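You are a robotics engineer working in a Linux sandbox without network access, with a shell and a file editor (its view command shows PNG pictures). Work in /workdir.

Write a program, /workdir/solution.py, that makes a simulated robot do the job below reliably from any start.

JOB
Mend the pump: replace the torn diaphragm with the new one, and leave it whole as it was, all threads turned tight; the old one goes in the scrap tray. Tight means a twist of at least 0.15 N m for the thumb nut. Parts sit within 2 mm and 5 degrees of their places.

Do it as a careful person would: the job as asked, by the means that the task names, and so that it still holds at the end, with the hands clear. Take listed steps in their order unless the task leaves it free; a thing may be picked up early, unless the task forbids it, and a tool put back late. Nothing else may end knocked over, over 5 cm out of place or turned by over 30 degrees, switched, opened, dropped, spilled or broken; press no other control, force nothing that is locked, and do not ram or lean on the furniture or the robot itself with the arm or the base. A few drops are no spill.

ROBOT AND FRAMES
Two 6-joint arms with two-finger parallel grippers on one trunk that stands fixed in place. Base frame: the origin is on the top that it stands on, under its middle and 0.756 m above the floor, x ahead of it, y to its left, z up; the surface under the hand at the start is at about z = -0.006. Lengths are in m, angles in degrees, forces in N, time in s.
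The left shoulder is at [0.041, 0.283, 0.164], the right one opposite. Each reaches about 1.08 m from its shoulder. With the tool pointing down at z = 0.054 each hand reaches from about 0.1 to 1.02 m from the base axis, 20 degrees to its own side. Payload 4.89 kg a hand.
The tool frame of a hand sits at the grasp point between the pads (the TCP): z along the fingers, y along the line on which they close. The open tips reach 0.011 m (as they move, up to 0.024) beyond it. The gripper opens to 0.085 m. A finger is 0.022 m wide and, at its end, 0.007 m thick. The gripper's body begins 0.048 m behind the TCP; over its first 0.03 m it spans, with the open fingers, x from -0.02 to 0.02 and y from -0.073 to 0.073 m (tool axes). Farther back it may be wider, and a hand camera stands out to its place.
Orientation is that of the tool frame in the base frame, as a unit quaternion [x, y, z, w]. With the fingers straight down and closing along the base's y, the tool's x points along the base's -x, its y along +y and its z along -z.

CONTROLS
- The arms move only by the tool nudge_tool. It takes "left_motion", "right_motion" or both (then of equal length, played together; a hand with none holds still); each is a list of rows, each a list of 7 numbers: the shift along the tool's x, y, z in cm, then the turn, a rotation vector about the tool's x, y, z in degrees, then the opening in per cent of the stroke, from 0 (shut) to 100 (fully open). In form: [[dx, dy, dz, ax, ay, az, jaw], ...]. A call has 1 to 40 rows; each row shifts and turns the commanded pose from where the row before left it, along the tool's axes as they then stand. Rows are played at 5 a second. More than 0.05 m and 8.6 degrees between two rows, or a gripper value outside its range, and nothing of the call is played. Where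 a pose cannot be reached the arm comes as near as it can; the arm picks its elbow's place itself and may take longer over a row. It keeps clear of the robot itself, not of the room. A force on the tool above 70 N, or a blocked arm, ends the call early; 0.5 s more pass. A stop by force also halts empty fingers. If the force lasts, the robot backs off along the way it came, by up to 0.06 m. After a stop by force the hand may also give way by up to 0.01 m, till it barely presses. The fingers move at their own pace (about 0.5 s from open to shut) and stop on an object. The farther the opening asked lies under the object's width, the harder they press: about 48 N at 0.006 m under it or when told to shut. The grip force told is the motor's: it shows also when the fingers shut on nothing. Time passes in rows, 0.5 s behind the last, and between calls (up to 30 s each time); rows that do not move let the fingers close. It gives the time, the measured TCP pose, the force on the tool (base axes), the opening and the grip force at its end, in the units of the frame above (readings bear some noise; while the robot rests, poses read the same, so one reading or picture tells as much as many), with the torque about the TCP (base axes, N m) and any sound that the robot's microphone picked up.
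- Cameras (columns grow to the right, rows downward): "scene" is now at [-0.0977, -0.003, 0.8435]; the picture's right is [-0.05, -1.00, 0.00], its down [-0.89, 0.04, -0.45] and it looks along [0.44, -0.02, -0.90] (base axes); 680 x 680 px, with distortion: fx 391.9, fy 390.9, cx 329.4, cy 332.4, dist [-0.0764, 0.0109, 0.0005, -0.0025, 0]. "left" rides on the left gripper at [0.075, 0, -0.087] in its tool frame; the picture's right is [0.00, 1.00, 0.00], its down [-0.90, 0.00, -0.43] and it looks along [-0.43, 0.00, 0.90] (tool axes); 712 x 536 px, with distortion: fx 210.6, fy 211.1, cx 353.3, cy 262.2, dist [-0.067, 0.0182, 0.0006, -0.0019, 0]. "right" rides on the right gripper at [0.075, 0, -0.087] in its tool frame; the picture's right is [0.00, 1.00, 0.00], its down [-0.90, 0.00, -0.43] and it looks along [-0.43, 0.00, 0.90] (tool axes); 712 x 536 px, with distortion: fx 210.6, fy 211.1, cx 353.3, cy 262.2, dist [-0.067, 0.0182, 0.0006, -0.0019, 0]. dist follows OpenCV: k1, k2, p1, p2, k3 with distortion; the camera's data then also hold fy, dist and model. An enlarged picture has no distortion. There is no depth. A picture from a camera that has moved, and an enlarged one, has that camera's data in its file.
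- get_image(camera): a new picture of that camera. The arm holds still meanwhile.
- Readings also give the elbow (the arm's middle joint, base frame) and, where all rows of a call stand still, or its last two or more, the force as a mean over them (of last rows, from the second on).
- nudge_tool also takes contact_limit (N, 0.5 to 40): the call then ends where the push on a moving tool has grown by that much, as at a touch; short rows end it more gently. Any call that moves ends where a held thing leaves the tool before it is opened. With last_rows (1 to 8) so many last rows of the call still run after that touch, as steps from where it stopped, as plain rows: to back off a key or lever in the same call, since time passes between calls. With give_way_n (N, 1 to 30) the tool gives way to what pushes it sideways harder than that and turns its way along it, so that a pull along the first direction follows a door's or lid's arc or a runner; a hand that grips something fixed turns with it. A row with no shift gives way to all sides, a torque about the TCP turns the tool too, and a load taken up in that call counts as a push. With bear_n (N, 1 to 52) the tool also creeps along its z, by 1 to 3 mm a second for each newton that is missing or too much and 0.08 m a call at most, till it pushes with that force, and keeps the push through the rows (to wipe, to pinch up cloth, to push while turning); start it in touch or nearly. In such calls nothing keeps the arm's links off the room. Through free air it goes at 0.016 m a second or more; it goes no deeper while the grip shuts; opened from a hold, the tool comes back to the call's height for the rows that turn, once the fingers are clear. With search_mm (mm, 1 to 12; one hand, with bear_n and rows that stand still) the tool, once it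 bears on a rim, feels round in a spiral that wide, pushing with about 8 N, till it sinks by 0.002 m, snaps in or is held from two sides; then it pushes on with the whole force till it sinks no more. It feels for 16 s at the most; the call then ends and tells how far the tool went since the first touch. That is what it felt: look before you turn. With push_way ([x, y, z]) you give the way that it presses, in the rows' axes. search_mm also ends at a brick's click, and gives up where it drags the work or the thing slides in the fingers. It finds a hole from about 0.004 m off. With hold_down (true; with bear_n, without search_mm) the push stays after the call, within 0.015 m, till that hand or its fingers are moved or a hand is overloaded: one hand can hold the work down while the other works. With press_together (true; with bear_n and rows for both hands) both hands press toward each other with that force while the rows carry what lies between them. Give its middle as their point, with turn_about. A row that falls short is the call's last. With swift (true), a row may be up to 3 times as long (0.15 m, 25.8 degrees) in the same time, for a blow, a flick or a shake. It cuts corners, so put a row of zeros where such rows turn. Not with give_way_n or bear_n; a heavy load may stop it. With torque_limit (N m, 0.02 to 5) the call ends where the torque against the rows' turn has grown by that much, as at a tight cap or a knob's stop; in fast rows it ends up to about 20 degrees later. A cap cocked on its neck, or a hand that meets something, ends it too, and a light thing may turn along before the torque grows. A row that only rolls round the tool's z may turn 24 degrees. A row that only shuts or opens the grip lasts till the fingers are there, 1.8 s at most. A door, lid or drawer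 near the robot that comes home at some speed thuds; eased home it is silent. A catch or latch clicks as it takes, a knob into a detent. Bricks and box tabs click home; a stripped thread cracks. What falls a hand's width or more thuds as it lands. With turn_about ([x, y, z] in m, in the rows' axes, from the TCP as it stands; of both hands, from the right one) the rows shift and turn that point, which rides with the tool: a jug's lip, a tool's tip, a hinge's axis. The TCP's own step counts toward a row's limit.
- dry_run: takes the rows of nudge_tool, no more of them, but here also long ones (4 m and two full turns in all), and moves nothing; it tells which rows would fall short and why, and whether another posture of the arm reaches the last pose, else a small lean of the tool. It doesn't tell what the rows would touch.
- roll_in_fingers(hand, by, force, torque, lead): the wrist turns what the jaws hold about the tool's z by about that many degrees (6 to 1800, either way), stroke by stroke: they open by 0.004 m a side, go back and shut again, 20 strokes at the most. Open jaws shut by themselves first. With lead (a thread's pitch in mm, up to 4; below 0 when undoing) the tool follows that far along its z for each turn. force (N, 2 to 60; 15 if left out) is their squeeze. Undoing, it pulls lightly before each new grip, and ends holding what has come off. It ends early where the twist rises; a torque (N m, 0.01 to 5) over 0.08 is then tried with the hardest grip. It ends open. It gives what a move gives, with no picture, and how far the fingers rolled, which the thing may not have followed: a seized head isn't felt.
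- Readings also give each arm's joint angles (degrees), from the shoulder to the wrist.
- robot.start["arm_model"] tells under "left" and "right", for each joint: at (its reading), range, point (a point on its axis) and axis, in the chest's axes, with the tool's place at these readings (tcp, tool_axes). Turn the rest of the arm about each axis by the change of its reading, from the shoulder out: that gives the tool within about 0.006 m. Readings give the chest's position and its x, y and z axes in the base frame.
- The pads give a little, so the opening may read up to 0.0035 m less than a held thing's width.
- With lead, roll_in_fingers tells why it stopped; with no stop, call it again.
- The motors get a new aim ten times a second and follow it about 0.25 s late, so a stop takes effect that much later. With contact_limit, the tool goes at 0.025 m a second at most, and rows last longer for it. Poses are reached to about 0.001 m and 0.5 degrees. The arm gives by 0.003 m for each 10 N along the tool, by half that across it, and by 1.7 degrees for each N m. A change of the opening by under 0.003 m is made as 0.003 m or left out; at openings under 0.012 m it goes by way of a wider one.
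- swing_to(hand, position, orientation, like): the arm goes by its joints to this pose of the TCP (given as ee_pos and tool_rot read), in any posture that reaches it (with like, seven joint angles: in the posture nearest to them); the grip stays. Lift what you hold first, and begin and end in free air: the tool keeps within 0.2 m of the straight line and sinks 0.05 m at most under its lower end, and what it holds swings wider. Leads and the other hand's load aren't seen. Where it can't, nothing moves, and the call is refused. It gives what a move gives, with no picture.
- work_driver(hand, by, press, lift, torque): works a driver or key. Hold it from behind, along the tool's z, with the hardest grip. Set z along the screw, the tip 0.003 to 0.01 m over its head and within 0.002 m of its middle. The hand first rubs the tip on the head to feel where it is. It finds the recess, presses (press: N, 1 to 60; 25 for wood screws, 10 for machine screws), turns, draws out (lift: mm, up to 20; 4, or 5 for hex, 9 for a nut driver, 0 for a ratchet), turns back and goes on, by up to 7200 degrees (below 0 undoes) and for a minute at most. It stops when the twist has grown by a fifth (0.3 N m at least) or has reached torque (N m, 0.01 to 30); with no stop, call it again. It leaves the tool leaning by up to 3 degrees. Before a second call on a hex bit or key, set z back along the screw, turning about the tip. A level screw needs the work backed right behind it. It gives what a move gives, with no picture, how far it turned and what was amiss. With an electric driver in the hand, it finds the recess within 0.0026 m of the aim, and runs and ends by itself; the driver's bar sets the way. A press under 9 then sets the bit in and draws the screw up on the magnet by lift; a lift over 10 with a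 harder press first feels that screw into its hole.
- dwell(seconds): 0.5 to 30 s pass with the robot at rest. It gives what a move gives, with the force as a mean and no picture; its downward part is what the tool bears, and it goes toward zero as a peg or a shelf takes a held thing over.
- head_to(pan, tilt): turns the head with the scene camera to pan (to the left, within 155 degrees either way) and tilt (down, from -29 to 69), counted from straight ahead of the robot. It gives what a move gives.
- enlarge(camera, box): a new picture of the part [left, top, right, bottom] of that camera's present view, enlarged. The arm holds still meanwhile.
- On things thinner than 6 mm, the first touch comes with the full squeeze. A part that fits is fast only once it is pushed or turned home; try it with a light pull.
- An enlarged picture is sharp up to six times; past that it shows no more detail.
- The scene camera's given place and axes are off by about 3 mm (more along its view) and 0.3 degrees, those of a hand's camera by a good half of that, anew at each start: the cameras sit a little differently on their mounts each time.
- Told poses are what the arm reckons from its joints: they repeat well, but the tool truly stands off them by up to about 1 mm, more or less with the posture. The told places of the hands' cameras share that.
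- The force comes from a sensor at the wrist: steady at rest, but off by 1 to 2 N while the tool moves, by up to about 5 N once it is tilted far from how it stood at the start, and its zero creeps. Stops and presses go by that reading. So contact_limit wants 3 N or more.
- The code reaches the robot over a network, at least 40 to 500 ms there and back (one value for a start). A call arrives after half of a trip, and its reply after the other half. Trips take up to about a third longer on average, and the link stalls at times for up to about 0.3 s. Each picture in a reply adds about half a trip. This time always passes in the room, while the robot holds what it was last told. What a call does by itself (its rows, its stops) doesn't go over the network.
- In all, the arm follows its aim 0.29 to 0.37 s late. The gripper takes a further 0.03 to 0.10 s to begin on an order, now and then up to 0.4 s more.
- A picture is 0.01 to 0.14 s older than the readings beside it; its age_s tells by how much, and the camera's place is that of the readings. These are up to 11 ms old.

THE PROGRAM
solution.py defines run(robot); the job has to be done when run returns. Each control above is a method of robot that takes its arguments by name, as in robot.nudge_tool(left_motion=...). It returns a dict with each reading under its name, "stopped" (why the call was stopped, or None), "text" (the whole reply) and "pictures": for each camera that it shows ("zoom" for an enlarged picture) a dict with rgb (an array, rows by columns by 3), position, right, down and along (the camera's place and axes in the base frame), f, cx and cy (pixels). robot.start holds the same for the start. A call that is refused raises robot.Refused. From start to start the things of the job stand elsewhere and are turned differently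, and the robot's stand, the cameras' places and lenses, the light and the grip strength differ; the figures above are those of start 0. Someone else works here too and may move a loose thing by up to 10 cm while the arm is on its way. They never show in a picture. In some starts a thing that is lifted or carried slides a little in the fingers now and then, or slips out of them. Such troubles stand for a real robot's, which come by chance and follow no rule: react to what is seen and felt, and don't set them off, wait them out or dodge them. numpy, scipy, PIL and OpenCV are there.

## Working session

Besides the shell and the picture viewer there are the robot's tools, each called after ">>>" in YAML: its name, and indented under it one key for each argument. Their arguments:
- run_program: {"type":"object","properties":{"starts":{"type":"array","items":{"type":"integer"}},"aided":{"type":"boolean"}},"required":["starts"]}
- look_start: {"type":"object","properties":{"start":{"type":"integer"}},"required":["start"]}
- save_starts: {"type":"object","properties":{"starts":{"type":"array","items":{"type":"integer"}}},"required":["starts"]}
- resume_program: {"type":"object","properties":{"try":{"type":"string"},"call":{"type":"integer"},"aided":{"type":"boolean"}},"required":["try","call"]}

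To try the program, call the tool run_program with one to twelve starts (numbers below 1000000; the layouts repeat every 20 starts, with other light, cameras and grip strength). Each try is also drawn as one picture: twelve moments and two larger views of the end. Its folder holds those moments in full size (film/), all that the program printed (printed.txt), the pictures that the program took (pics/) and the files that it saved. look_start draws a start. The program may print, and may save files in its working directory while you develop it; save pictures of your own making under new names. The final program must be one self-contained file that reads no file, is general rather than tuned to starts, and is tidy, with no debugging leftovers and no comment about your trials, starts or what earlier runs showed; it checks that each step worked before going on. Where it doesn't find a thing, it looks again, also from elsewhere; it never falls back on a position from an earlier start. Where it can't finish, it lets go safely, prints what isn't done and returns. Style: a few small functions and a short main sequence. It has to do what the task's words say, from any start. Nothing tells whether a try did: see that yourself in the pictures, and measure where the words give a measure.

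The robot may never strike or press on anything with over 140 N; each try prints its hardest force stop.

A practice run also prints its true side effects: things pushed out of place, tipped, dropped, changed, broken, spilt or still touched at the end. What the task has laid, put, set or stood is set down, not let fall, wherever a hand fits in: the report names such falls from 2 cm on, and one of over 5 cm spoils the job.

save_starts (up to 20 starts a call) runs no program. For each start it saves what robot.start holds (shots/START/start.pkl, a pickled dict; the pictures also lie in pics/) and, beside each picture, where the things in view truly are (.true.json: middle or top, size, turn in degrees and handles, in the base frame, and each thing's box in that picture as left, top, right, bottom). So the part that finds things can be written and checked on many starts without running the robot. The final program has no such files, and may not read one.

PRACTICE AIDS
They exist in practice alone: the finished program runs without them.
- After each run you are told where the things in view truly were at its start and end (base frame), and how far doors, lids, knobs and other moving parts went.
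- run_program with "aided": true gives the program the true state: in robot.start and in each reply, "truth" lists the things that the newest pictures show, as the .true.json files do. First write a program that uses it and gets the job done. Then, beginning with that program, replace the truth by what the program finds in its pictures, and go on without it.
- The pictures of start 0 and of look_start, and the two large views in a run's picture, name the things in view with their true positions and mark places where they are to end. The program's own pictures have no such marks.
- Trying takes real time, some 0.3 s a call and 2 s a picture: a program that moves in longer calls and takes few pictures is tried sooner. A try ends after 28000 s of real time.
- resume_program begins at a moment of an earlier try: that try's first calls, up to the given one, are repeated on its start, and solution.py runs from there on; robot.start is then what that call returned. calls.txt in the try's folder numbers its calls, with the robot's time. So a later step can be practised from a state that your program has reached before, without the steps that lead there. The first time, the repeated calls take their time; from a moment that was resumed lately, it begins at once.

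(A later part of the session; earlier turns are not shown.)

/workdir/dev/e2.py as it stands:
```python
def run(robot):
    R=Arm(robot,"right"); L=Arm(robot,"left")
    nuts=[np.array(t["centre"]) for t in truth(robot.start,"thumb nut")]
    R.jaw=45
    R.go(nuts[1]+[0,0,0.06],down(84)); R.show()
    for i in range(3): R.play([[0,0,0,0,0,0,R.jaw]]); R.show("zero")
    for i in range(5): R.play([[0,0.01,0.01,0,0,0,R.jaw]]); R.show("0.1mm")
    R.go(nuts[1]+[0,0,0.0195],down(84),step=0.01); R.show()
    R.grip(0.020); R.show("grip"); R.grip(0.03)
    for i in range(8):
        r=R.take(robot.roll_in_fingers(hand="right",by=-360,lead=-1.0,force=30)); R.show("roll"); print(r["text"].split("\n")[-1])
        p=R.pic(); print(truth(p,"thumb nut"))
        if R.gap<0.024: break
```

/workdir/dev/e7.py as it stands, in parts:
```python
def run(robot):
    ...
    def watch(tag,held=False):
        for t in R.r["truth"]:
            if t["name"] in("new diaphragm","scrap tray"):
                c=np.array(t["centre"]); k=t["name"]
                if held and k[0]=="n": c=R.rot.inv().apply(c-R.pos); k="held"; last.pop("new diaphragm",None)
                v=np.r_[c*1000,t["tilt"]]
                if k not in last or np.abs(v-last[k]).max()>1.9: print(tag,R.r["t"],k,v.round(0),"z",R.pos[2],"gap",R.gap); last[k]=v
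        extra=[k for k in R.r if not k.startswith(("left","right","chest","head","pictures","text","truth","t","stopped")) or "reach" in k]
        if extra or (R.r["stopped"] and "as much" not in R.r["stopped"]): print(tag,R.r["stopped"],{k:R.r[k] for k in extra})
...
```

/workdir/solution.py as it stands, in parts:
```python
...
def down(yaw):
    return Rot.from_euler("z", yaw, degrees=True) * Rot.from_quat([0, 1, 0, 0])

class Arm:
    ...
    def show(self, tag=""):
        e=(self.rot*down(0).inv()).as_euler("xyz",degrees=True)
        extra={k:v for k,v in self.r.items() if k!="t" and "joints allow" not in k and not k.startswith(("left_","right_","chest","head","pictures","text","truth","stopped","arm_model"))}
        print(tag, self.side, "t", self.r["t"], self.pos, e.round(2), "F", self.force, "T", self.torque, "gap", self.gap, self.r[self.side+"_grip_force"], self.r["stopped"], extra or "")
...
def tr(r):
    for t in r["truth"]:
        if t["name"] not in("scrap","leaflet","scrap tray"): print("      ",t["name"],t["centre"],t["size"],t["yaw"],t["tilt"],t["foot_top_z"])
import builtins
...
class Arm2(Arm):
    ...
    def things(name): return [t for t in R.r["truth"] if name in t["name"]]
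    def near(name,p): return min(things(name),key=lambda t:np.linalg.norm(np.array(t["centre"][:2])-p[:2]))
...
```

View /tmp/m.png

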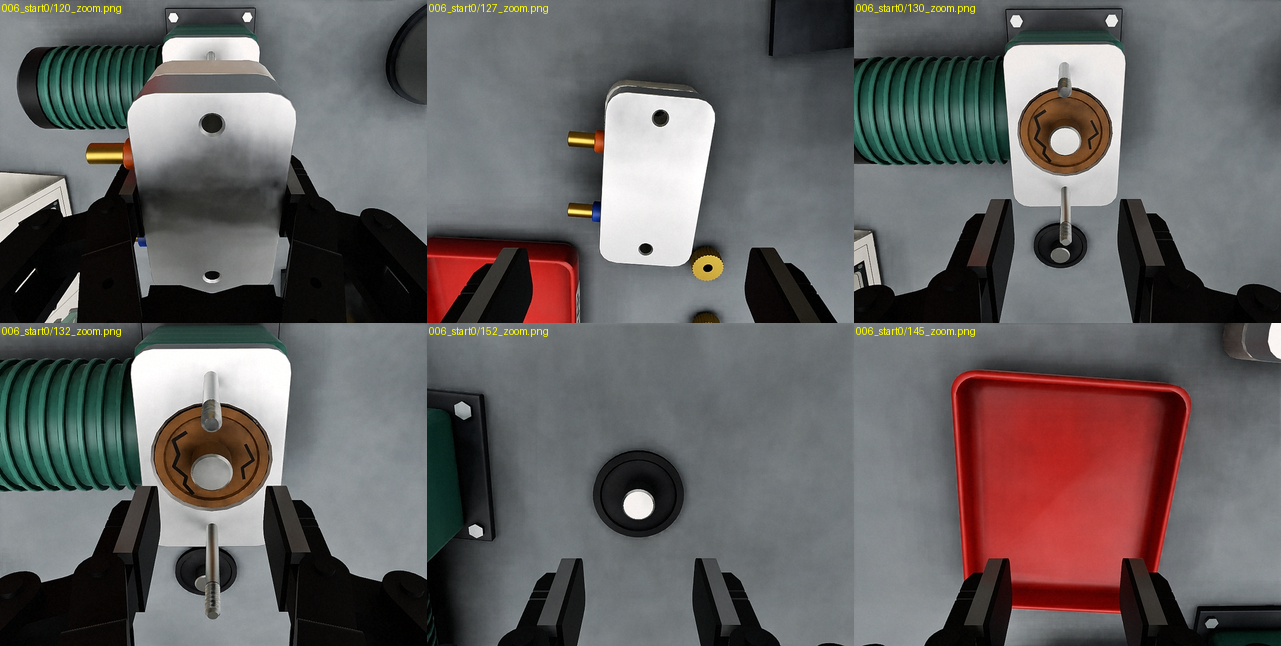

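```bash
cd /workdir && cat > dev/core.py <<'EOF'
"""Mend the vacuum pump: nuts off, head off, swap the diaphragm, head on, nuts tight.

The right arm does the work and finds everything with its hand camera. The head (cover and
valve plate) is handled in one grip, which keeps the two loose valves shut in between them.
Lengths are in m and angles in degrees; a part's position is the middle of its underside.
"""
from dataclasses import dataclass
from functools import partial
from itertools import permutations, product
from typing import Callable, NamedTuple

import cv2
import numpy as np
from numpy.linalg import norm
from scipy.optimize import least_squares
from scipy.spatial.transform import Rotation

UP = np.array([0.0, 0.0, 1.0])
DOWN = Rotation.from_quat([0, 1, 0, 0])

STROKE = 0.085          # widest opening of the gripper
TIP = 0.024             # shut finger tips beyond the TCP
CAMERA_OUT = 0.075      # hand camera beside the tool's axis
PLAY = 0.016            # room between a part and the open fingers, both sides together

STUD_SPACING = 0.076
PORT_SPACING = 0.042    # the head's two brass hose ports ...
PORT_OUT = 0.039        # ... and how far their middles stand from its long axis
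NUT_HEIGHT = 0.013
PITCH_MM = 1.0
TORQUE = 0.3            # N m

# Heights above the table.
DIAPHRAGM_SEAT, HEAD_SEAT, NUT_SEAT = 0.083, 0.088, 0.130
TRAY_FLOOR = 0.004
CARRY = 0.155           # a carried part clears the studs
LOOKOUT = 0.32          # the hand clears the leaflet

LOOKOUTS = [(0.25, 0.0), (0.2, 0.2), (0.27, -0.2), (0.08, -0.15), (0.08, 0.12),
            (0.45, 0.15), (0.47, -0.08), (0.42, -0.35)]
TRIES = 6


class Mishap(Exception):
    """A step went wrong in a way that another try may put right."""


class Unfinished(Exception):
    """The job cannot go on."""


def at(point, z):
    return np.array([point[0], point[1], z])


def apart(a, b):
    return norm(np.subtract(a[:2], b[:2]))


def heading(yaw):
    return np.array([np.cos(np.radians(yaw)), np.sin(np.radians(yaw)), 0.0])


def bearing(vector):
    return np.degrees(np.arctan2(vector[1], vector[0]))


def attitude(yaw, lean=0.0):
    """Fingers down, leaning about their closing line, the camera opposite heading(yaw)."""
    return Rotation.from_euler("ZY", [yaw, lean], degrees=True) * DOWN


# ---------------------------------------------------------------------------- moving

class Arm:
    """Moves one hand to poses in the base frame and watches what it holds."""

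    def __init__(self, robot, side):
        self.robot, self.side = robot, side
        self.opening, self.held = STROKE, None
        self.read(robot.start)
        self.resync()

    def read(self, reply):
        self.reply = reply
        self.pos = np.array(reply[f"{self.side}_ee_pos"])
        self.rot = Rotation.from_quat(reply[f"{self.side}_tool_rot"])
        self.force = np.array(reply[f"{self.side}_ft_force"])
        self.gap = reply[f"{self.side}_finger_gap"]

    def resync(self):
        """Take the measured pose for the commanded one, with the yaw as the wrist is wound."""
        self.aim, self.aim_rot = self.pos, self.rot
        joints = self.reply[f"{self.side}_joint angles"]
        wound = (joints[0] - joints[6]) * (1 if self.side == "right" else -1)
        yaw, self.lean, _ = (self.rot * DOWN.inv()).as_euler("ZYX", degrees=True)
        self.yaw = yaw + 360 * round((wound - yaw) / 360)

    def rows(self, poses, step, turn):
        """Rows along straight lines through poses, each of them (x, y, z, yaw, lean)."""
        last, rot, rows = np.array([*self.aim, self.yaw, self.lean]), self.aim_rot, []
        for pose in np.array(poses):
            change = pose - last
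            count = int(max(norm(change[:3]) / step, norm(change[3:]) / turn)) + 1
            for between in np.linspace(last, pose, count + 1)[1:]:
                turned = attitude(*between[3:])
                rows.append([*rot.inv().apply(change[:3]) * 100 / count,
                             *(rot.inv() * turned).as_rotvec(degrees=True)])
                rot = turned
            last = pose
        return rows

    def motion(self, rows):
        jaw = 100 * self.opening / STROKE
        return {f"{self.side}_motion": [[*map(float, row), jaw] for row in rows]}

    def reaches(self, *poses):
        reply = self.robot.dry_run(**self.motion(self.rows(poses, 0.3, 45)))
        return "fall short" not in reply["text"]

    def play(self, rows, rest=0, **options):
        """Play rows and then rest for some more; True if all of them ran."""
        rows = rows + [[0] * 6] * rest
        for first in range(0, len(rows), 40):
            self.read(self.robot.nudge_tool(**self.motion(rows[first:first + 40]), **options))
            if self.held and abs(self.gap - self.held.width) > 0.004:
                self.resync()
                part, self.held = self.held, None
                part.pos = at(self.pos, part.pos[2])
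                raise Mishap(f"the {part.name} is not in the fingers")
            if "out of reach" in self.reply["text"]:
                self.resync()
                raise Mishap("a pose is out of reach")
            if self.reply["stopped"]:
                return False
        return True

    def feel(self, pos, yaw=None, lean=None, step=0.04, rest=0, **options):
        """Go straight to a pose; False if something stops the hand on the way."""
        yaw = self.yaw if yaw is None else yaw
        lean = self.lean if lean is None else lean
        if not self.play(self.rows([(*pos, yaw, lean)], step, 7), rest, **options):
            self.resync()
            return False
        self.aim, self.aim_rot, self.yaw, self.lean = np.array(pos), attitude(yaw, lean), yaw, lean
        if rest:  # at rest in free air, the reading shows how far the command has drifted
            drift = (self.rot * self.aim_rot.inv()).as_rotvec()
            self.aim = self.aim + 0.4 * (self.pos - self.aim)
            self.aim_rot = Rotation.from_rotvec(0.4 * drift) * self.aim_rot
        return True

    def move(self, *pose, **options):
        if not self.feel(*pose, **options):
            raise Mishap(f"a move was cut short: {self.reply['stopped']}")

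    def travel(self, pos, *turn, **options):
        """Go to a pose by rising first and sinking last."""
        if pos[2] > self.aim[2] + 0.003:
            self.move(at(self.aim, pos[2]))
        elif pos[2] < self.aim[2] - 0.003:
            self.move(at(pos, self.aim[2]), *turn)
        self.move(pos, *turn, **options)

    def sink(self, depth, force, step=0.003):
        """Go down until the push has grown by force; False if nothing is met."""
        return not self.feel(self.aim - depth * UP, step=step, contact_limit=force)

    def bear(self, rows, force, **options):
        self.play(rows, bear_n=force, **options)
        self.resync()

    def roll(self, degrees, **options):
        """Turn a nut stroke by stroke; gives the reason if that ended early."""
        self.read(self.robot.roll_in_fingers(hand=self.side, by=degrees, force=30,
                                             lead=float(np.copysign(PITCH_MM, degrees)), **options))
        self.resync()
        return self.reply["stopped"] or ""

    def jaws(self, opening):
        self.opening = opening
        self.play([], rest=2)

    def grip(self, part):
        self.held = part
        self.jaws(part.width - 0.009)

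    def release(self):
        part, self.held = self.held, None
        self.jaws(part.width + PLAY)


# ---------------------------------------------------------------------------- seeing

class Sight(NamedTuple):
    point: np.ndarray
    yaw: float
    length: float
    width: float


class View:
    """A hand camera picture of the square of a given half width round a point."""

    SIZE = 600
    HUES = {"brass": (46, 15, 0.35), "orange": (17, 13, 0.5), "blue": (228, 22, 0.55),
            "brown": (27, 13, 0.35), "red": (357, 14, 0.35)}  # hue, spread, least saturation

    def __init__(self, picture, mount, centre, half):
        self.picture, self.centre, self.half = picture, centre, half
        self.scale = 2 * half / self.SIZE
        self.origin, self.axes = self.placed(mount)

    def placed(self, mount):
        """The camera's place and axes, given how it is shifted and turned on its mount."""
        axes = np.column_stack([self.picture[key] for key in ("right", "down", "along")])
        return (self.picture["position"] + axes @ mount[:3],
                axes @ Rotation.from_rotvec(mount[3:]).as_matrix())

    def point(self, cell, level):
        return at(self.centre[:2] - self.half + self.scale * np.asarray(cell), level)

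    def cell(self, point):
        cell = (point[:2] - self.centre[:2] + self.half) / self.scale
        return tuple(int(c) for c in np.clip(cell, 0, self.SIZE - 1))

    def plan(self, level):
        """Hue, saturation and brightness against neutral grey, laid out on a level plane."""
        lens = np.array([[self.picture["f"], 0, self.picture["cx"]],
                         [0, self.picture["f"], self.picture["cy"]], [0, 0, 1]])
        grid = np.column_stack([[self.scale, 0, 0], [0, self.scale, 0],
                                self.point((0, 0), level) - self.origin])
        rgb = cv2.GaussianBlur(np.float32(self.picture["rgb"]), (0, 0), 1.0)
        grey = rgb[(rgb.min(axis=2) > 0.7 * rgb.max(axis=2)) & (rgb.min(axis=2) > 50)]
        rgb /= np.median(grey, axis=0) if len(grey) > 2000 else 128
        return cv2.split(cv2.cvtColor(cv2.warpPerspective(
            rgb, lens @ self.axes.T @ grid, (self.SIZE, self.SIZE),
            flags=cv2.INTER_LINEAR | cv2.WARP_INVERSE_MAP), cv2.COLOR_RGB2HSV))

    def mask(self, colour, level):
        hue, saturation, value = self.plan(level)
        if colour == "black":
            return np.uint8(value < 0.42)
        middle, spread, least = self.HUES[colour]
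        return np.uint8((abs((hue - middle + 180) % 360 - 180) < spread)
                        & (saturation > least) & (saturation * value > 0.07))

    def blobs(self, colour, level):
        """The convex outlines of a colour's patches, measured on a level plane."""
        mask = cv2.morphologyEx(self.mask(colour, level), cv2.MORPH_OPEN, np.ones((3, 3)))
        mask = cv2.morphologyEx(mask, cv2.MORPH_CLOSE, np.ones((7, 7)))
        found = []
        for contour in cv2.findContours(mask, cv2.RETR_EXTERNAL, cv2.CHAIN_APPROX_SIMPLE)[0]:
            hull = cv2.convexHull(contour)
            moments = cv2.moments(hull)
            if moments["m00"] * self.scale ** 2 > 15e-6:
                _, (a, b), angle = cv2.minAreaRect(hull)
                cell = moments["m10"] / moments["m00"], moments["m01"] / moments["m00"]
                found.append(Sight(self.point(cell, level), angle + 90 * (a < b),
                                   max(a, b) * self.scale, min(a, b) * self.scale))
        return found

    def room(self, level, ignore=None):
        """For each cell, the distance to the nearest thing that is not bare table."""
        _, saturation, value = self.plan(level)
        shade = cv2.GaussianBlur(np.log(value + 0.1), (0, 0), 0.0015 / self.scale)
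        slope = np.hypot(*np.gradient(shade, self.scale))
        bare = cv2.medianBlur(np.uint8((slope < 35) & (saturation < 0.3) & (value > 0.42)), 3)
        if ignore:
            cv2.circle(bare, self.cell(ignore.pos), int((ignore.radius + 0.009) / self.scale), 1, -1)
        return cv2.distanceTransform(np.pad(bare[1:-1, 1:-1], 1), cv2.DIST_L2, 5).T * self.scale


def nuts_in(view, level):
    return [blob for blob in view.blobs("brass", level)
            if 0.019 < blob.length < 0.033 and 0.011 < blob.width < 0.027]


def discs_in(colour, view, level):
    return [blob for blob in view.blobs(colour, level) if 0.045 < blob.width and blob.length < 0.06]


def trays_in(view, level):
    return [blob for blob in view.blobs("red", level)
            if 0.12 < blob.length < 0.15 and 0.1 < blob.width < 0.13]


def heads_in(view, level):
    """Heads, known by their ports: the inlet has a blue collar, the outlet an orange one."""
    ports = [blob for blob in view.blobs("brass", level) if 0.009 < blob.length < 0.019]
    collars = view.blobs("blue", level), view.blobs("orange", level)
    found = []
    for inlet, outlet in permutations(ports, 2):
        back = np.cross(inlet.point - outlet.point, UP) / PORT_SPACING
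        marked = any(apart(collar.point, port.point - 0.009 * back) < 0.005
                     for port, seen in zip((inlet, outlet), collars) for collar in seen)
        if marked and abs(norm(back) - 1) < 0.12:
            middle = (inlet.point + outlet.point) / 2 - PORT_OUT * back
            found.append(inlet._replace(point=middle, yaw=bearing(back)))
    return found


def meeting(origin_a, point_a, origin_b, point_b):
    """Where two lines of sight come nearest, and by how much they miss each other."""
    ray_a, ray_b = point_a - origin_a, point_b - origin_b
    s, t = np.linalg.lstsq(np.column_stack([ray_a, -ray_b]), origin_b - origin_a, rcond=None)[0]
    a, b = origin_a + s * ray_a, origin_b + t * ray_b
    return (a + b) / 2, norm(a - b)


class Camera:
    """The right hand's camera."""

    def __init__(self, robot, arm):
        self.robot, self.arm, self.mount = robot, arm, np.zeros(6)
        self.lens = robot.start["pictures"]["right"]
        self.place = arm.rot.inv().apply(self.lens["position"] - arm.pos)
        self.axes = arm.rot.inv().apply([self.lens[key] for key in ("right", "down", "along")])

    def view(self, centre, half):
        corners = centre + half * np.array([[1, 1, 0], [1, -1, 0], [-1, 1, 0], [-1, -1, 0]])
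        rays = (self.arm.rot.inv().apply(corners - self.arm.pos) - self.place) @ self.axes.T
        pixels = self.lens["f"] * rays[:, :2] / rays[:, 2:] + (self.lens["cx"], self.lens["cy"])
        pixels = np.clip(pixels, 0, self.lens["rgb"].shape[1::-1])
        box = [int(edge) for edge in (*pixels.min(axis=0), *pixels.max(axis=0))]
        picture = self.robot.enlarge(camera="right", box=box)["pictures"]["zoom"]
        return View(picture, self.mount, centre, half)

    def calibrate(self, sightings):
        """Fit the mount so that all (view, point) sightings of one point agree; gives that point."""
        def misfit(guess):
            errors = [guess[:3] / 0.002, guess[3:6] / 0.003]
            for view, point in sightings:
                origin, axes = view.placed(guess[:6])
                ray = axes @ view.axes.T @ (point - view.origin)
                seen = origin + ray * (point[2] - origin[2]) / ray[2]
                errors.append((seen[:2] - guess[6:]) / 0.0002)
            return np.concatenate(errors)

        first = sightings[0][1]
        fit = least_squares(misfit, [*self.mount, *first[:2]], x_scale=0.001).x
        self.mount = fit[:6]
        return at(fit[6:], first[2])


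# ---------------------------------------------------------------------------- handling

@dataclass(eq=False)
class Part:
    name: str
    detect: Callable
    level: float            # height of what the detector sees, above the underside
    radius: float
    width: float = 0.0      # between the fingers
    hold: float = 0.0       # height of the TCP above the underside when it is gripped
    seat: np.ndarray = None
    pos: np.ndarray = None
    sight: Sight = None
    in_hand: np.ndarray = None


class Bench:
    """Finds, picks up and sets down the parts round the pump."""

    def __init__(self, robot):
        self.arm = Arm(robot, "right")
        self.camera = Camera(robot, self.arm)
        self.nuts = [Part("thumb nut", nuts_in, 0.0075, 0.011, 0.022, 0.0265) for _ in range(2)]
        self.head = Part("head", heads_in, 0.032, 0.056, 0.054, 0.027)
        self.old = Part("torn diaphragm", partial(discs_in, "brown"), 0.003, 0.026, 0.018, 0.0305)
        self.new = Part("new diaphragm", partial(discs_in, "black"), 0.003, 0.026, 0.018, 0.0305)
        self.tray = Part("scrap tray", trays_in, 0.024, 0.085)
        self.table, self.pump_yaw = 0.0, 0.0

    def look(self, centre, half=0.17, aside=CAMERA_OUT, yaw=90, height=LOOKOUT):
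        """A view from above; the camera is plumb over the centre unless told otherwise."""
        self.arm.travel(at(centre + aside * heading(yaw), self.table + height), yaw, 0, rest=2)
        return self.camera.view(centre, half)

    def spotted(self, part, view, near, within):
        sights = [sight for sight in part.detect(view, near[2] + part.level)
                  if apart(sight.point, near) < within]
        if not sights:
            raise Mishap(f"the {part.name} is not where it was expected")
        return min(sights, key=lambda sight: apart(sight.point, near))

    def candidates(self, part, views):
        """(position, sight) of each such part that two views agree on, on the table or pump."""
        others = [nut.pos for nut in self.nuts if nut is not part and part in self.nuts]
        for floor in [self.table] + ([] if part.seat is None else [part.seat[2]]):
            for a, b in product(*(part.detect(view, floor + part.level) for view in views)):
                point, miss = meeting(views[0].origin, a.point, views[1].origin, b.point)
                pos = point - part.level * UP
                borne = floor == self.table or apart(pos, self.head.seat) < 0.065
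                if (borne and miss < 0.003 and -0.015 < pos[2] - floor < 0.05
                        and all(apart(pos, other) > 0.012 for other in others)):
                    yield pos, a

    def find(self, part):
        """Look for a part where it was last, then all over the table; gives a view from over it."""
        places = ([] if part.pos is None else [part.pos]) + LOOKOUTS
        for _ in range(len(places) + 3):
            if not places:
                break
            centre = at(places.pop(0), self.table)
            try:
                views = self.look(centre), self.look(centre, aside=0)
            except Mishap:
                if self.arm.held is None and self.arm.opening < 0.03:
                    raise
                continue
            found = list(self.candidates(part, views))
            if found:
                part.pos, part.sight = min(found, key=lambda one: apart(one[0], centre))
                if apart(part.pos, centre) < 0.03:
                    return views[0]
                places.insert(0, part.pos)
        raise Unfinished(f"the {part.name} was not found")

    def hindrance(self, part, room, view, pose):
        """How far the hand, taken as a set of balls, would cut into the pump or other things."""
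        side = (part.width + PLAY) / 2
        balls = [(0, 0, -0.11, 0.043, 0.3), (0.08, 0, -0.1, 0.04, 0.3)]
        for sign in (1, -1):
            balls += [(0, sign * (side + 0.002), 0.012, 0.011, 3),
                      (0, sign * (side + 0.025), -0.04, 0.022, 0.3)]
        boxes = [((0, 0, 0), (0.033, 0.054, 0.145)), ((0.09, 0, 0), (0.06, 0.038, 0.08))]
        to_pump, cost = Rotation.from_euler("z", -self.pump_yaw, degrees=True), 0.0
        for *offset, radius, weight in balls:
            ball = pose[:3] + attitude(*pose[3:]).apply(offset)
            local = to_pump.apply(ball - at(self.head.seat, self.table))
            clear = min(norm(np.maximum(abs(local - middle) - half, 0)) for middle, half in boxes)
            cost += 5 * max(radius - clear, 0) + weight * max(radius - room[view.cell(ball)], 0)
        return cost + abs(pose[3] - 90) * 1e-5 + abs(pose[4]) * 1e-3

    def grasp(self, part, yaw, lean):
        """The pose that takes a part by the finger tips, clear of what it lies on."""
        pads = part.pos + UP * (part.hold - 0.018 + 0.011 * abs(np.sin(np.radians(lean))))
        return np.array([*pads - attitude(yaw, lean).apply(0.018 * UP), yaw, lean])

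    def best_grasp(self, part, view, yaws):
        room = view.room(self.table, ignore=part)
        poses = [self.grasp(part, yaw, lean) for yaw in yaws for lean in (0, -20, 20, -35, 35)]
        for pose in sorted(poses, key=partial(self.hindrance, part, room, view)):
            if self.arm.reaches((*at(pose, self.arm.aim[2]), *pose[3:]), pose):
                return pose
        raise Unfinished(f"the {part.name} is out of reach")

    def topple(self, nut, view):
        """Brush a nut that stands on its rim over onto a face."""
        axis = nut.sight.yaw + 90
        nut.pos = at(nut.pos, self.table)
        *_, yaw, lean = self.best_grasp(nut, view, axis % 90 + np.array([-90, 0, 90]))
        room = view.room(self.table, ignore=nut)
        way = max(heading(axis), -heading(axis), key=lambda w: room[view.cell(nut.pos - 0.035 * w)])
        start = self.grasp(nut, yaw, lean)[:3] + 0.0135 * UP - 0.023 * way
        self.arm.opening = 0.0
        self.arm.travel(start + 0.03 * UP, yaw, lean)
        self.arm.move(start, contact_limit=5)
        self.arm.move(start + 0.022 * way + 0.008 * UP, step=0.003, contact_limit=5)

    def pick(self, part):
        """Find a part and close the fingers on it."""
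        arm = self.arm
        arm.opening = part.width + PLAY
        view = self.find(part)
        if part in self.nuts and part.sight.width < 0.018 and part.pos[2] < self.table + 0.02:
            self.topple(part, view)
            raise Mishap("the thumb nut stood on its rim")
        if apart(part.pos, part.seat) < 0.008 and part.pos[2] > self.table + 0.06:
            turn = self.pump_yaw + 90, 0
        elif part is self.head:
            turn = self.best_grasp(part, view, part.sight.yaw % 180 + np.array([-90, 90]))[3:]
        else:
            turn = self.best_grasp(part, view, range(-90, 211, 30))[3:]
        arm.travel(self.grasp(part, *turn)[:3] + 0.05 * UP, *turn, rest=2)
        close = self.camera.view(part.pos + part.level * UP, part.radius + 0.02)
        sight = self.spotted(part, close, part.pos, 0.01)
        point, miss = meeting(view.origin, part.sight.point, close.origin, sight.point)
        if miss > 0.002:
            raise Mishap(f"the {part.name} has moved")
        part.pos = point - part.level * UP
        if abs(part.pos[2] - self.table) < 0.003:
            part.pos = at(part.pos, self.table)
            sight = self.spotted(part, close, part.pos, 0.01)
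            part.pos = at(sight.point, self.table)
        elif norm(part.pos - part.seat) < 0.003 and apart(part.pos, part.seat) < 0.0015:
            part.pos = part.seat
        if part is self.head:
            turn = turn[0] + (sight.yaw - turn[0]) % 180 - 90, turn[1]
        part.sight = sight
        pos = self.grasp(part, *turn)[:3]
        arm.move(pos + 0.04 * UP if part is self.head else pos + 0.02 * UP, *turn)
        arm.move(pos, step=0.005, rest=2, contact_limit=8)
        part.in_hand = arm.rot.inv().apply(part.pos - arm.pos) * (1, 0, 1)
        arm.grip(part)

    def pose_for(self, part, pos, yaw, lean):
        """The pose of the hand that brings the held part to a position."""
        return (*pos - attitude(yaw, lean).apply(part.in_hand), yaw, lean)

    def carry(self, part, pos, yaw, lean=0, rest=0):
        """Take the held part over everything to a position."""
        pose = self.pose_for(part, pos, yaw, lean)
        over = at(pose, pose[2] + max(self.table + CARRY - pos[2], 0))
        self.arm.travel(over, yaw, lean)
        self.arm.move(pose[:3], rest=rest)

    def free_spot(self, part):
        """The nearest bare place on the working arm's side of the pump."""
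        centre = at(self.head.seat + (0.12, -0.2, 0), self.table)
        view = self.look(centre, 0.3, aside=0.15)
        room = view.room(self.table)
        spots = [view.point(cell, self.table)
                 for cell in np.argwhere(room[::15, ::15] > max(part.radius + 0.03, 0.055)) * 15]
        spots = [spot for spot in spots if spot[1] < self.head.seat[1] - 0.1]
        for spot in sorted(spots, key=lambda spot: apart(spot, self.head.seat)):
            if apart(spot, (0.06, -0.42)) > 0.28 and self.arm.reaches(
                    (*at(spot, self.table + CARRY), 90, 0), (*spot + 0.02 * UP, 90, 0)):
                return spot
        raise Unfinished(f"there is no room for the {part.name}")

    def lay(self, part, spot, yaw=None, lean=None):
        """Set the held part down at a spot."""
        arm = self.arm
        yaw = arm.yaw if yaw is None else yaw
        self.carry(part, spot + 0.03 * UP, yaw, arm.lean if lean is None else lean)
        if not arm.sink(0.04, 8 if part is self.head else 4, step=0.004):
            raise Mishap(f"nothing bears the {part.name}")
        part.pos = spot
        arm.release()
        arm.move(arm.aim + 0.05 * UP)

    def touch(self, point):
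        """The height of the surface at a point, felt with the shut fingers."""
        arm = self.arm
        arm.opening = 0.0
        arm.travel(point + (TIP + 0.015) * UP, self.pump_yaw + 90, 0, rest=2)
        idle = arm.force[2]
        if not arm.sink(0.03, 4, step=0.002):
            raise Mishap("nothing was felt where the pump should be")
        height = arm.pos[2] - TIP
        arm.move(arm.aim + 0.025 * UP)
        return height

    def transfer(self, part, put):
        """Pick a part up and have put() place it; after a mishap, begin again where it lies."""
        for _ in range(TRIES):
            try:
                if self.arm.held is None:
                    self.pick(part)
                    if part in self.nuts and apart(part.pos, part.seat) < 0.003:
                        unscrew(self, part)
                    elif abs(self.arm.lean) > 5:
                        raise Mishap(f"the {part.name} could only be taken aslant")
                return put(self, part)
            except Mishap as mishap:
                print(f"Trying again: {mishap}.")
                self.clear_hand()
        raise Unfinished(f"the {part.name} could not be put in its place")

    def clear_hand(self):
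        """Set down whatever the hand holds, and raise it."""
        arm = self.arm
        try:
            if arm.held:
                part, lean = arm.held, arm.lean
                self.lay(part, self.free_spot(part), 90, lean if abs(lean) > 5 else 0)
        except Mishap as mishap:
            print(f"While setting it down: {mishap}.")
        arm.feel(at(arm.aim, self.table + LOOKOUT))


# ---------------------------------------------------------------------------- the steps

def park_left_arm(robot):
    """Swing the idle arm out to its side, which turns its shoulder away from the work."""
    arm = Arm(robot, "left")
    axis = np.array(robot.start["arm_model"]["left"]["point"][0])
    for yaw in (20, 60, 95):
        arm.travel(at(axis + 0.45 * heading(yaw), 0.42), yaw, 0)


def sight_pump(bench):
    """Rough places of the two nuts, the nearer to the working arm first."""
    nut = bench.nuts[0]
    for place in LOOKOUTS:
        centre = at(place, bench.table + NUT_SEAT + nut.level)
        view = bench.look(centre, 0.16)
        for a, b in permutations(nuts_in(view, centre[2]), 2):
            scale = apart(a.point, b.point) / STUD_SPACING
            if abs(scale - 1) < 0.07 and a.point[1] < b.point[1]:
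                return [view.origin + (sight.point - view.origin) / scale - nut.level * UP
                        for sight in (a, b)]
    raise Unfinished("the pump was not found")


def survey(bench):
    """Feel the pump's height, calibrate the camera on a nut and measure where the parts sit."""
    nut = bench.nuts[0]
    first, second = sight_pump(bench)
    top = bench.touch(first + NUT_HEIGHT * UP)
    bench.table = top - NUT_HEIGHT - NUT_SEAT
    first[2] = second[2] = bench.table + NUT_SEAT
    bench.arm.opening = nut.width + PLAY

    def sighting(pos, aside, yaw, height):
        view = bench.look(pos + nut.level * UP, 0.031, aside, yaw, height)
        return view, bench.spotted(nut, view, pos, 0.012).point

    low, high = NUT_SEAT + nut.hold + 0.05, NUT_SEAT + LOOKOUT
    stations = [(0, 90, low), (CAMERA_OUT, 90, low), (CAMERA_OUT, -90, low),
                (CAMERA_OUT, -90, high), (CAMERA_OUT, 90, high)]
    first = at(bench.camera.calibrate([sighting(first, *station) for station in stations]), first[2])
    second = at(sighting(second, CAMERA_OUT, 90, low)[1], first[2])
    if abs(apart(first, second) - STUD_SPACING) > 0.0015:
        raise Unfinished("the pump could not be measured")
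    bench.pump_yaw = bearing(np.cross(second - first, UP))
    middle = (first + second) / 2
    seats = [first, second, at(middle, bench.table + HEAD_SEAT), at(middle, bench.table + DIAPHRAGM_SEAT)]
    for part, seat in zip([*bench.nuts, bench.head, bench.old], seats):
        part.seat = part.pos = seat
    bench.new.seat = bench.old.seat
    bench.find(bench.new)
    bench.find(bench.tray)


def unscrew(bench, nut):
    """Turn the gripped nut until it comes off its stud in the fingers."""
    arm = bench.arm
    arm.held = None
    for _ in range(6):
        if "come off" in arm.roll(-1800):
            nut.in_hand = nut.hold * UP
            arm.held = nut
            return
    arm.jaws(nut.width + PLAY)
    raise Mishap("the thumb nut does not come off")


def put_aside(bench, part):
    spot = bench.free_spot(part)
    bench.transfer(part, lambda bench, part: bench.lay(part, spot, bench.pump_yaw + 90, 0))


def scrap(bench, old):
    """Lay the torn diaphragm in the tray, and see that it lies there."""
    arm, tray = bench.arm, bench.tray
    bench.find(tray)
    outward = heading(bearing(tray.pos - (0.06, -0.42, 0)))
    for shift, yaw, lean in [(0, 90, 0), (0.015, 90, 0), (0.015, bearing(outward), 12),
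                             (0.015, bearing(outward), 25)]:
        spot = at(tray.pos + shift * outward, bench.table + TRAY_FLOOR)
        if arm.reaches(bench.pose_for(old, at(spot, bench.table + CARRY), yaw, lean),
                       bench.pose_for(old, spot - 0.01 * UP, yaw, lean)):
            break
    else:
        raise Unfinished("the scrap tray is out of reach")
    bench.lay(old, spot, yaw, lean)
    view = bench.find(tray)
    bench.spotted(old, view, at(tray.pos, spot[2]), 0.035)


def seat_diaphragm(bench, new):
    """Press the new diaphragm into the recess, and see and feel that it lies home."""
    arm = bench.arm
    bench.carry(new, new.seat + 0.02 * UP, bench.pump_yaw + 90, rest=2)
    arm.sink(0.03, 5)
    arm.bear([], 15, rest=3, search_mm=3)
    new.pos = new.seat
    arm.release()
    arm.move(arm.aim + 0.03 * UP)
    height = bench.touch(new.seat + 0.0175 * UP)
    print("boss", height - new.seat[2])
    view = bench.look(new.seat, 0.045, height=0.2)
    bench.spotted(new, view, new.seat, 0.0015)


def seat_head(bench, head):
    """Lower the head over the studs the way round that it came off, and feel that it is down."""
    arm = bench.arm
    side = np.sign(np.sin(np.radians(arm.yaw - head.sight.yaw)))
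    bench.carry(head, at(head.seat, bench.table + CARRY), bench.pump_yaw + 90 * side, rest=2)
    home = head.seat[2] + head.in_hand[2]
    for _ in range(4):
        arm.sink(arm.aim[2] - home + 0.006, 10, step=0.004)
        if arm.pos[2] < home + 0.015:
            break
        arm.bear([], 12, rest=3, search_mm=4)
    else:
        raise Mishap("the head does not go over the studs")
    head.pos = head.seat
    arm.release()
    arm.move(arm.aim + 0.06 * UP)
    top = at(head.seat, bench.table + NUT_SEAT)
    if abs(bench.touch(top) - top[2]) > 0.0012:
        raise Mishap("the head is not down on the pump")


def start_nut(bench, nut):
    """Set a nut on its stud and turn it, without letting go, until a light pull finds it fast."""
    arm = bench.arm
    bench.carry(nut, at(nut.seat, bench.table + CARRY), 190, rest=2)
    arm.sink(0.025, 4, step=0.002)
    arm.bear([], 8, rest=3, search_mm=3)
    arm.bear([[0, 0, 0, 0, 0, 8]] * 32, 5, turn_about=[float(v) for v in nut.in_hand])
    if arm.feel(arm.aim + 0.0035 * UP, step=0.0005, contact_limit=10) and arm.force[2] > -3:
        raise Mishap("the thumb nut has not caught its thread")
    nut.pos = nut.seat
    arm.release()


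def tighten(bench, nut):
    """Run a started nut down, tighten it with the finger tips clear of the cover, feel its top."""
    arm = bench.arm
    for rise in (0.005, 0.003, 0.001, 0.001, 0.001, 0.001):
        arm.opening = nut.width + PLAY
        arm.move(nut.seat + (nut.hold + rise) * UP, 150, 0, rest=2)
        if "torque asked" in arm.roll(1800, torque=TORQUE):
            break
    else:
        raise Unfinished("a thumb nut does not get tight")
    arm.move(arm.aim + 0.03 * UP)
    top = nut.seat + NUT_HEIGHT * UP
    if abs(bench.touch(top) - top[2]) > 0.0012:
        raise Unfinished("a thumb nut is stuck above the cover")


def fit_nut(bench, nut):
    bench.transfer(nut, start_nut)
    tighten(bench, nut)


def run(robot):
    bench = Bench(robot)
    first, second = bench.nuts
    steps = [
        ("move the left arm aside", partial(park_left_arm, robot)),
        ("find the pump, the new diaphragm and the tray", partial(survey, bench)),
        ("take the first nut off", partial(put_aside, bench, first)),
        ("take the second nut off", partial(put_aside, bench, second)),
        ("lift the head off", partial(put_aside, bench, bench.head)),
        ("scrap the torn diaphragm", partial(bench.transfer, bench.old, scrap)),
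        ("fit the new diaphragm", partial(bench.transfer, bench.new, seat_diaphragm)),
        ("put the head back", partial(bench.transfer, bench.head, seat_head)),
        ("fit and tighten the second nut", partial(fit_nut, bench, second)),
        ("fit and tighten the first nut", partial(fit_nut, bench, first)),
    ]
    for done, (_, step) in enumerate(steps):
        try:
            step()
        except (Mishap, Unfinished, robot.Refused) as trouble:
            print(f"Stopped: {trouble}. Not done: {'; '.join(name for name, _ in steps[done:])}.")
            break
    else:
        print("The pump is mended and both nuts are tight.")
    bench.clear_hand()
EOF
cat > dev/wrap.py <<'EOF'

# ======== practice wrapper
import builtins, sys, traceback
np.set_printoptions(precision=1, suppress=True, linewidth=200)
def log(*a):
    with open("log.txt","a") as f: builtins.print(*a,file=f)
def print(*a): log("PRINT",*a)
TRUE={}
NAMES={"thumb nut":"thumb nut","head":"valve plate","torn diaphragm":"torn diaphragm","new diaphragm":"new diaphragm","scrap tray":"scrap tray"}
def true_of(part,near):
    c=[t for t in TRUE.get("t",[]) if t["name"]==NAMES[part.name]]
    if not c: return None
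    t=min(c,key=lambda t:apart(t["centre"],near))
    return at(t["centre"],t["foot_top_z"][0]),t["tilt"],t["yaw"]
class Spy:
    def __init__(s,robot): s.r=robot; s.start=robot.start; s.Refused=robot.Refused; s.n=0; s.bench=None
    def __getattr__(s,name):
        f=getattr(s.r,name)
        def g(**kw):
            r=f(**kw); s.n+=1
            if "truth" in r: TRUE["t"]=r["truth"]
            who=">".join(fr.name for fr in traceback.extract_stack()[:-1] if fr.name not in("run","core_run","g","play","feel","move","<module>","<lambda>","<listcomp>","w","main","transfer"))[-44:]
            if "right_ee_pos" in r and "left_motion" not in kw:
                e=(Rotation.from_quat(r["right_tool_rot"])*DOWN.inv()).as_euler("ZYX",degrees=True)
                extra={k:v for k,v in r.items() if (not k.startswith(("left","right","chest","head","pictures","text","truth","stopped")) and k!="t") or ("right" in k and not k.startswith("right_") and "allow" not in k)}
                h=""
                if s.bench and s.bench.arm.held and TRUE:
                    t=true_of(s.bench.arm.held,r["right_ee_pos"])
                    if t: h="in %s %s"%(Rotation.from_quat(r["right_tool_rot"]).inv().apply(t[0]-r["right_ee_pos"])*1000,t[1])
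                st=(r["stopped"] or "").replace("(right hand): the force on the tool changed by as much as was asked; the commanded pose now lies on the row's line, as far along as the tool got","CONTACT")
                log(s.n,r["t"],who,np.array(r["right_ee_pos"])*1000,e,"F",np.array(r["right_ft_force"]),"Tz",r["right_ft_torque"][2],"gap %.1f"%(r["right_finger_gap"]*1000),h,st,extra or "")
            elif name!="nudge_tool": log(s.n,name,who,r["text"][:60])
            return r
        return g
def spy_on(cls,name):
    f=getattr(cls,name)
    def w(self,part,*a,**k):
        out=f(self,part,*a,**k)
        if name=="touch": log("EST touch",(out-part[2])*1000); return out
        t=true_of(part,part.pos) if name!="free_spot" else None
        log("EST",name,part.name,(out if name=="free_spot" else part.pos)*1000,"err",t and (part.pos-t[0])*1000,t and t[1:],part.sight and np.array(part.sight[1:])*(1,1000,1000))
        return out
    setattr(cls,name,w)
for _n in("find","pick","touch","free_spot"): spy_on(Bench,_n)
_init=Bench.__init__
def _i(self,robot): _init(self,robot); robot.bench=self
Bench.__init__=_i
_cal=Camera.calibrate
def _c(self,s):
    p=_cal(self,s); res=[]
    for view,point in s:
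        o,a=view.placed(self.mount); ray=a@view.axes.T@(point-view.origin); res+=list((o+ray*(point[2]-o[2])/ray[2]-p)[:2])
    log("EST calib",self.mount[:3]*1000,np.degrees(self.mount[3:]).round(2).tolist(),"res",(np.array(res)*1000).round(2).tolist(),p*1000); return p
Camera.calibrate=_c
core_run=run
def run(robot):
    spy=Spy(robot)
    try: main(spy)
    except Exception: log("CRASH",traceback.format_exc()[-900:])
    if TRUE:
        for t in robot.get_image(camera="right")["truth"]:
            if "centre" in t and t["name"]!="leaflet": log("END",t["name"],t["centre"],t["yaw"],t["tilt"])
main=core_run
EOF
cat dev/core.py dev/wrap.py > solution.py; python3 -c "import solution"
```

```text
(no output)
```

>>> run_program:
  starts: [0]
  aided: true

```text
start 0: the program ran to its end; ended at 1083 s after 257 calls; force stops 0; side effects: none; picture: runs/011_start0/film.png
truly, at the start (base frame, m): new diaphragm middle [0.256, 0.145, 0.002], turned 3.0 degrees; valve plate middle [0.236, -0.002, 0.093], turned -96.0 degrees; head cover middle [0.245, -0.003, 0.114], turned -96.0 degrees; thumb nut middle [0.239, 0.035, 0.13], turned -96.0 degrees; thumb nut middle [0.232, -0.04, 0.13], turned -96.0 degrees; scrap top [0.352, -0.16, -0.002], turned -100.0 degrees; leaflet middle [0.565, 0.295, 0.126], turned -101.0 degrees; scrap tray middle [0.352, -0.16, 0.006], turned -100.0 degrees
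truly, at the end (base frame, m): new diaphragm middle [0.236, -0.003, 0.085], turned -62.0 degrees; valve plate middle [0.236, -0.003, 0.093], turned -96.0 degrees; head cover middle [0.245, -0.004, 0.114], turned -96.0 degrees; thumb nut middle [0.239, 0.035, 0.13], turned -17.0 degrees; thumb nut middle [0.232, -0.04, 0.13], turned 38.0 degrees; torn diaphragm middle [0.353, -0.16, 0.006], turned -90.0 degrees; scrap top [0.352, -0.16, -0.002], turned -100.0 degrees; scrap tray middle [0.352, -0.16, 0.006], turned -100.0 degrees
```

```bash
cd /workdir; D=$(ls -d runs/* | tail -1); grep -E "^(EST|PRINT|END|CRASH)" -A0 $D/log.txt | grep -v '^--' | cut -c1-200; tail -22 $D/log.txt | grep -v ^END | cut -c1-200
```

```text
EST touch -4.694180711763169
EST calib [ 0.1 -0.3  1.3] [-0.17, 0.16, 0.13] res [-0.05, 0.02, -0.07, 0.09, -0.06, 0.06, 0.06, -0.06, 0.12, -0.11] [232.1 -40.5 131.2]
EST find new diaphragm [256.4 144.3  -8. ] err [ 0.4 -0.7 -2. ] (0, 3.0) [90.  50.4 50.4]
EST find scrap tray [ 352.8 -159.9  -12.5] err [ 0.8  0.1 -6.5] (0, -100.0) [ 80.2 131.1 111.5]
EST free_spot thumb nut [ 236.  -127.5   -6.3] err None None None
EST find thumb nut [232.2 -40.6 124.3] err [ 0.2 -0.6  0.3] (0, -96.0) [45.  21.2 20.8]
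EST pick thumb nut [232.1 -40.5 123.7] err [ 0.1 -0.5 -0.3] (0, -96.0) [90.  26.2 22.2]
EST free_spot thumb nut [ 146.  -112.5   -6.3] err None None None
EST find thumb nut [240.   35.6 124. ] err [1.  0.6 0. ] (0, -96.0) [40.6 21.4 21.4]
EST pick thumb nut [239.8  35.5 123.7] err [ 0.8  0.5 -0.3] (0, -96.0) [84.8 27.2 22.2]
EST free_spot head [ 521.  -112.5   -6.3] err None None None
EST find head [236.8  -2.9  81.1] err [ 0.8 -0.9 -0.9] (0, -96.0) [-5.8 13.4  8.5]
EST pick head [236.   -2.5  81.7] err [-0.   0.5 -0.3] (0, -96.0) [-5.5 13.5  6.7]
EST find torn diaphragm [236.1  -2.8  76.2] err [ 0.1 -0.8 -0.8] (0, -96.0) [90.  52.7 52.7]
EST pick torn diaphragm [236.   -2.5  76.7] err [-0.  -0.5 -0.3] (0, -96.0) [168.7  52.7  52.2]
EST find scrap tray [ 352.8 -160.1  -11.2] err [ 0.8 -0.1 -5.2] (0, -100.0) [ 80.1 131.  111.4]
EST find scrap tray [ 353.1 -160.2  -10.7] err [ 1.1 -0.2 -4.7] (0, -100.0) [ 80.1 131.1 111.4]
EST find new diaphragm [256.4 144.6  -9.7] err [ 0.4 -0.4 -3.7] (0, 3.0) [90.  50.4 50.4]
EST pick new diaphragm [256.7 144.5  -6.3] err [ 0.7 -0.5 -0.3] (0, 3.0) [161.6  53.   51.6]
EST touch 0.09999999999997511
PRINT boss 0.017599999999999977
EST find head [ 522.4 -113.9   -7.2] err [ 1.4 -0.9 -1.2] (0, -96.0) [-6.1 13.6  8.5]
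EST pick head [ 522.  -114.8   -6.3] err [ 1.  -1.8 -0.3] (0, -96.0) [-5.4 12.8  9.6]
EST touch -0.10000000000000286
EST find thumb nut [ 146.9 -113.1   -4.3] err [ 0.9 -0.1  1.7] (0, -95.0) [90.  22.7 22.7]
EST pick thumb nut [ 146.5 -112.7   -6.3] err [ 0.5  0.3 -0.3] (0, -95.0) [90.  26.5 22.5]
EST touch -0.20000000000000573
EST find thumb nut [ 236.7 -128.6   -5.8] err [ 0.7 -0.6  0.2] (0, -97.0) [90.  22.7 22.7]
EST pick thumb nut [ 236.2 -128.6   -6.3] err [ 0.2  0.4 -0.3] (1, -96.0) [24.2 26.6 22.7]
EST touch 0.0
PRINT The pump is mended and both nuts are tight.
END new diaphragm [0.236, -0.003, 0.085] -62.0 0
END valve plate [0.236, -0.003, 0.093] -96.0 0
END head cover [0.245, -0.004, 0.114] -96.0 0
END thumb nut [0.239, 0.035, 0.13] -17.0 0
END thumb nut [0.232, -0.04, 0.13] 38.0 0
END torn diaphragm [0.353, -0.16, 0.006] -90.0 0
END scrap tray [0.352, -0.16, 0.006] -100.0 0
244 925.5 ule_as_main>_run_code>fit_nut>start_nut>bear [231.6 -39.9 155.6] [-66.5  -0.4   0.3] F [ 0.2 -0.4  4.3] Tz 0.03 gap 21.7 in [-0.1  0.2 26.6] 0  
245 928.0 n_module_as_main>_run_code>fit_nut>start_nut [231.6 -39.9 155.6] [-66.4  -0.4   0.3] F [ 0.5  0.5 -4.5] Tz -0.01 gap 21.7 in [-0.1  0.2 26.6] 0  
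246 929.9 ain>_run_code>fit_nut>start_nut>release>jaws [231.6 -39.9 155.6] [-66.4  -0.4   0.3] F [ 0.1 -0.4  1.6] Tz 0.01 gap 38.5   
247 937.3 run_module_as_main>_run_code>fit_nut>tighten [231.4 -39.8 154.3] [149.8   0.2  -0.3] F [-0.5 -0.8  1.2] Tz 0.0 gap 38.5   
248 1003.3 odule_as_main>_run_code>fit_nut>tighten>roll [231.7 -40.1 151. ] [-99.8  -0.4  -0. ] F [ 0.1 -0.1  0.9] Tz 0.01 gap 32.5   {'fingers rolled': 1150.0, 'strokes': 7}
249 1011.7 run_module_as_main>_run_code>fit_nut>tighten [232.1 -39.9 154.6] [150.   -0.1  -0.2] F [ 0.  -1.   0.9] Tz -0.01 gap 38.5   
250 1071.8 odule_as_main>_run_code>fit_nut>tighten>roll [231.8 -39.9 152.4] [21.5 -0.8 -0.1] F [ 0.  -0.9  1.2] Tz 0.0 gap 33.3  the twist at the wrist rose to the torque asked for {'fingers rolled': 
251 1073.5 run_module_as_main>_run_code>fit_nut>tighten [231.6 -39.8 182.8] [21.5 -0.8 -0.1] F [ 0.  -0.7  0.6] Tz -0.01 gap 38.5   
252 1076.2 _main>_run_code>fit_nut>tighten>touch>travel [232.  -41.4 182.4] [84.1 -0.2 -0.1] F [-0.2 -0.7  1.2] Tz 0.01 gap 0.0   
253 1077.6 _main>_run_code>fit_nut>tighten>touch>travel [231.9 -41.3 175.4] [84.1 -0.2 -0.1] F [-0.5 -0.9  1.7] Tz 0.0 gap 0.0   
254 1080.3 as_main>_run_code>fit_nut>tighten>touch>sink [232.2 -41.  160.7] [84.1 -0.1 -0.1] F [ 0.2 -0.7  2.1] Tz 0.01 gap 0.0  stopped in row 10 CONTACT {'stopped in row 10 (right hand)': "the force
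255 1081.4 dule_as_main>_run_code>fit_nut>tighten>touch [232.  -41.3 185.8] [84.5  0.3  0.3] F [ 0.2 -0.6  0.6] Tz 0.0 gap 0.0   
EST touch 0.0
PRINT The pump is mended and both nuts are tight.
256 1083.0 _run_module_as_main>_run_code>clear_hand [232.8 -40.5 313.8] [84.4  0.   0.2] F [-0.4 -0.9  1. ] Tz -0.01 gap 0.0   
```

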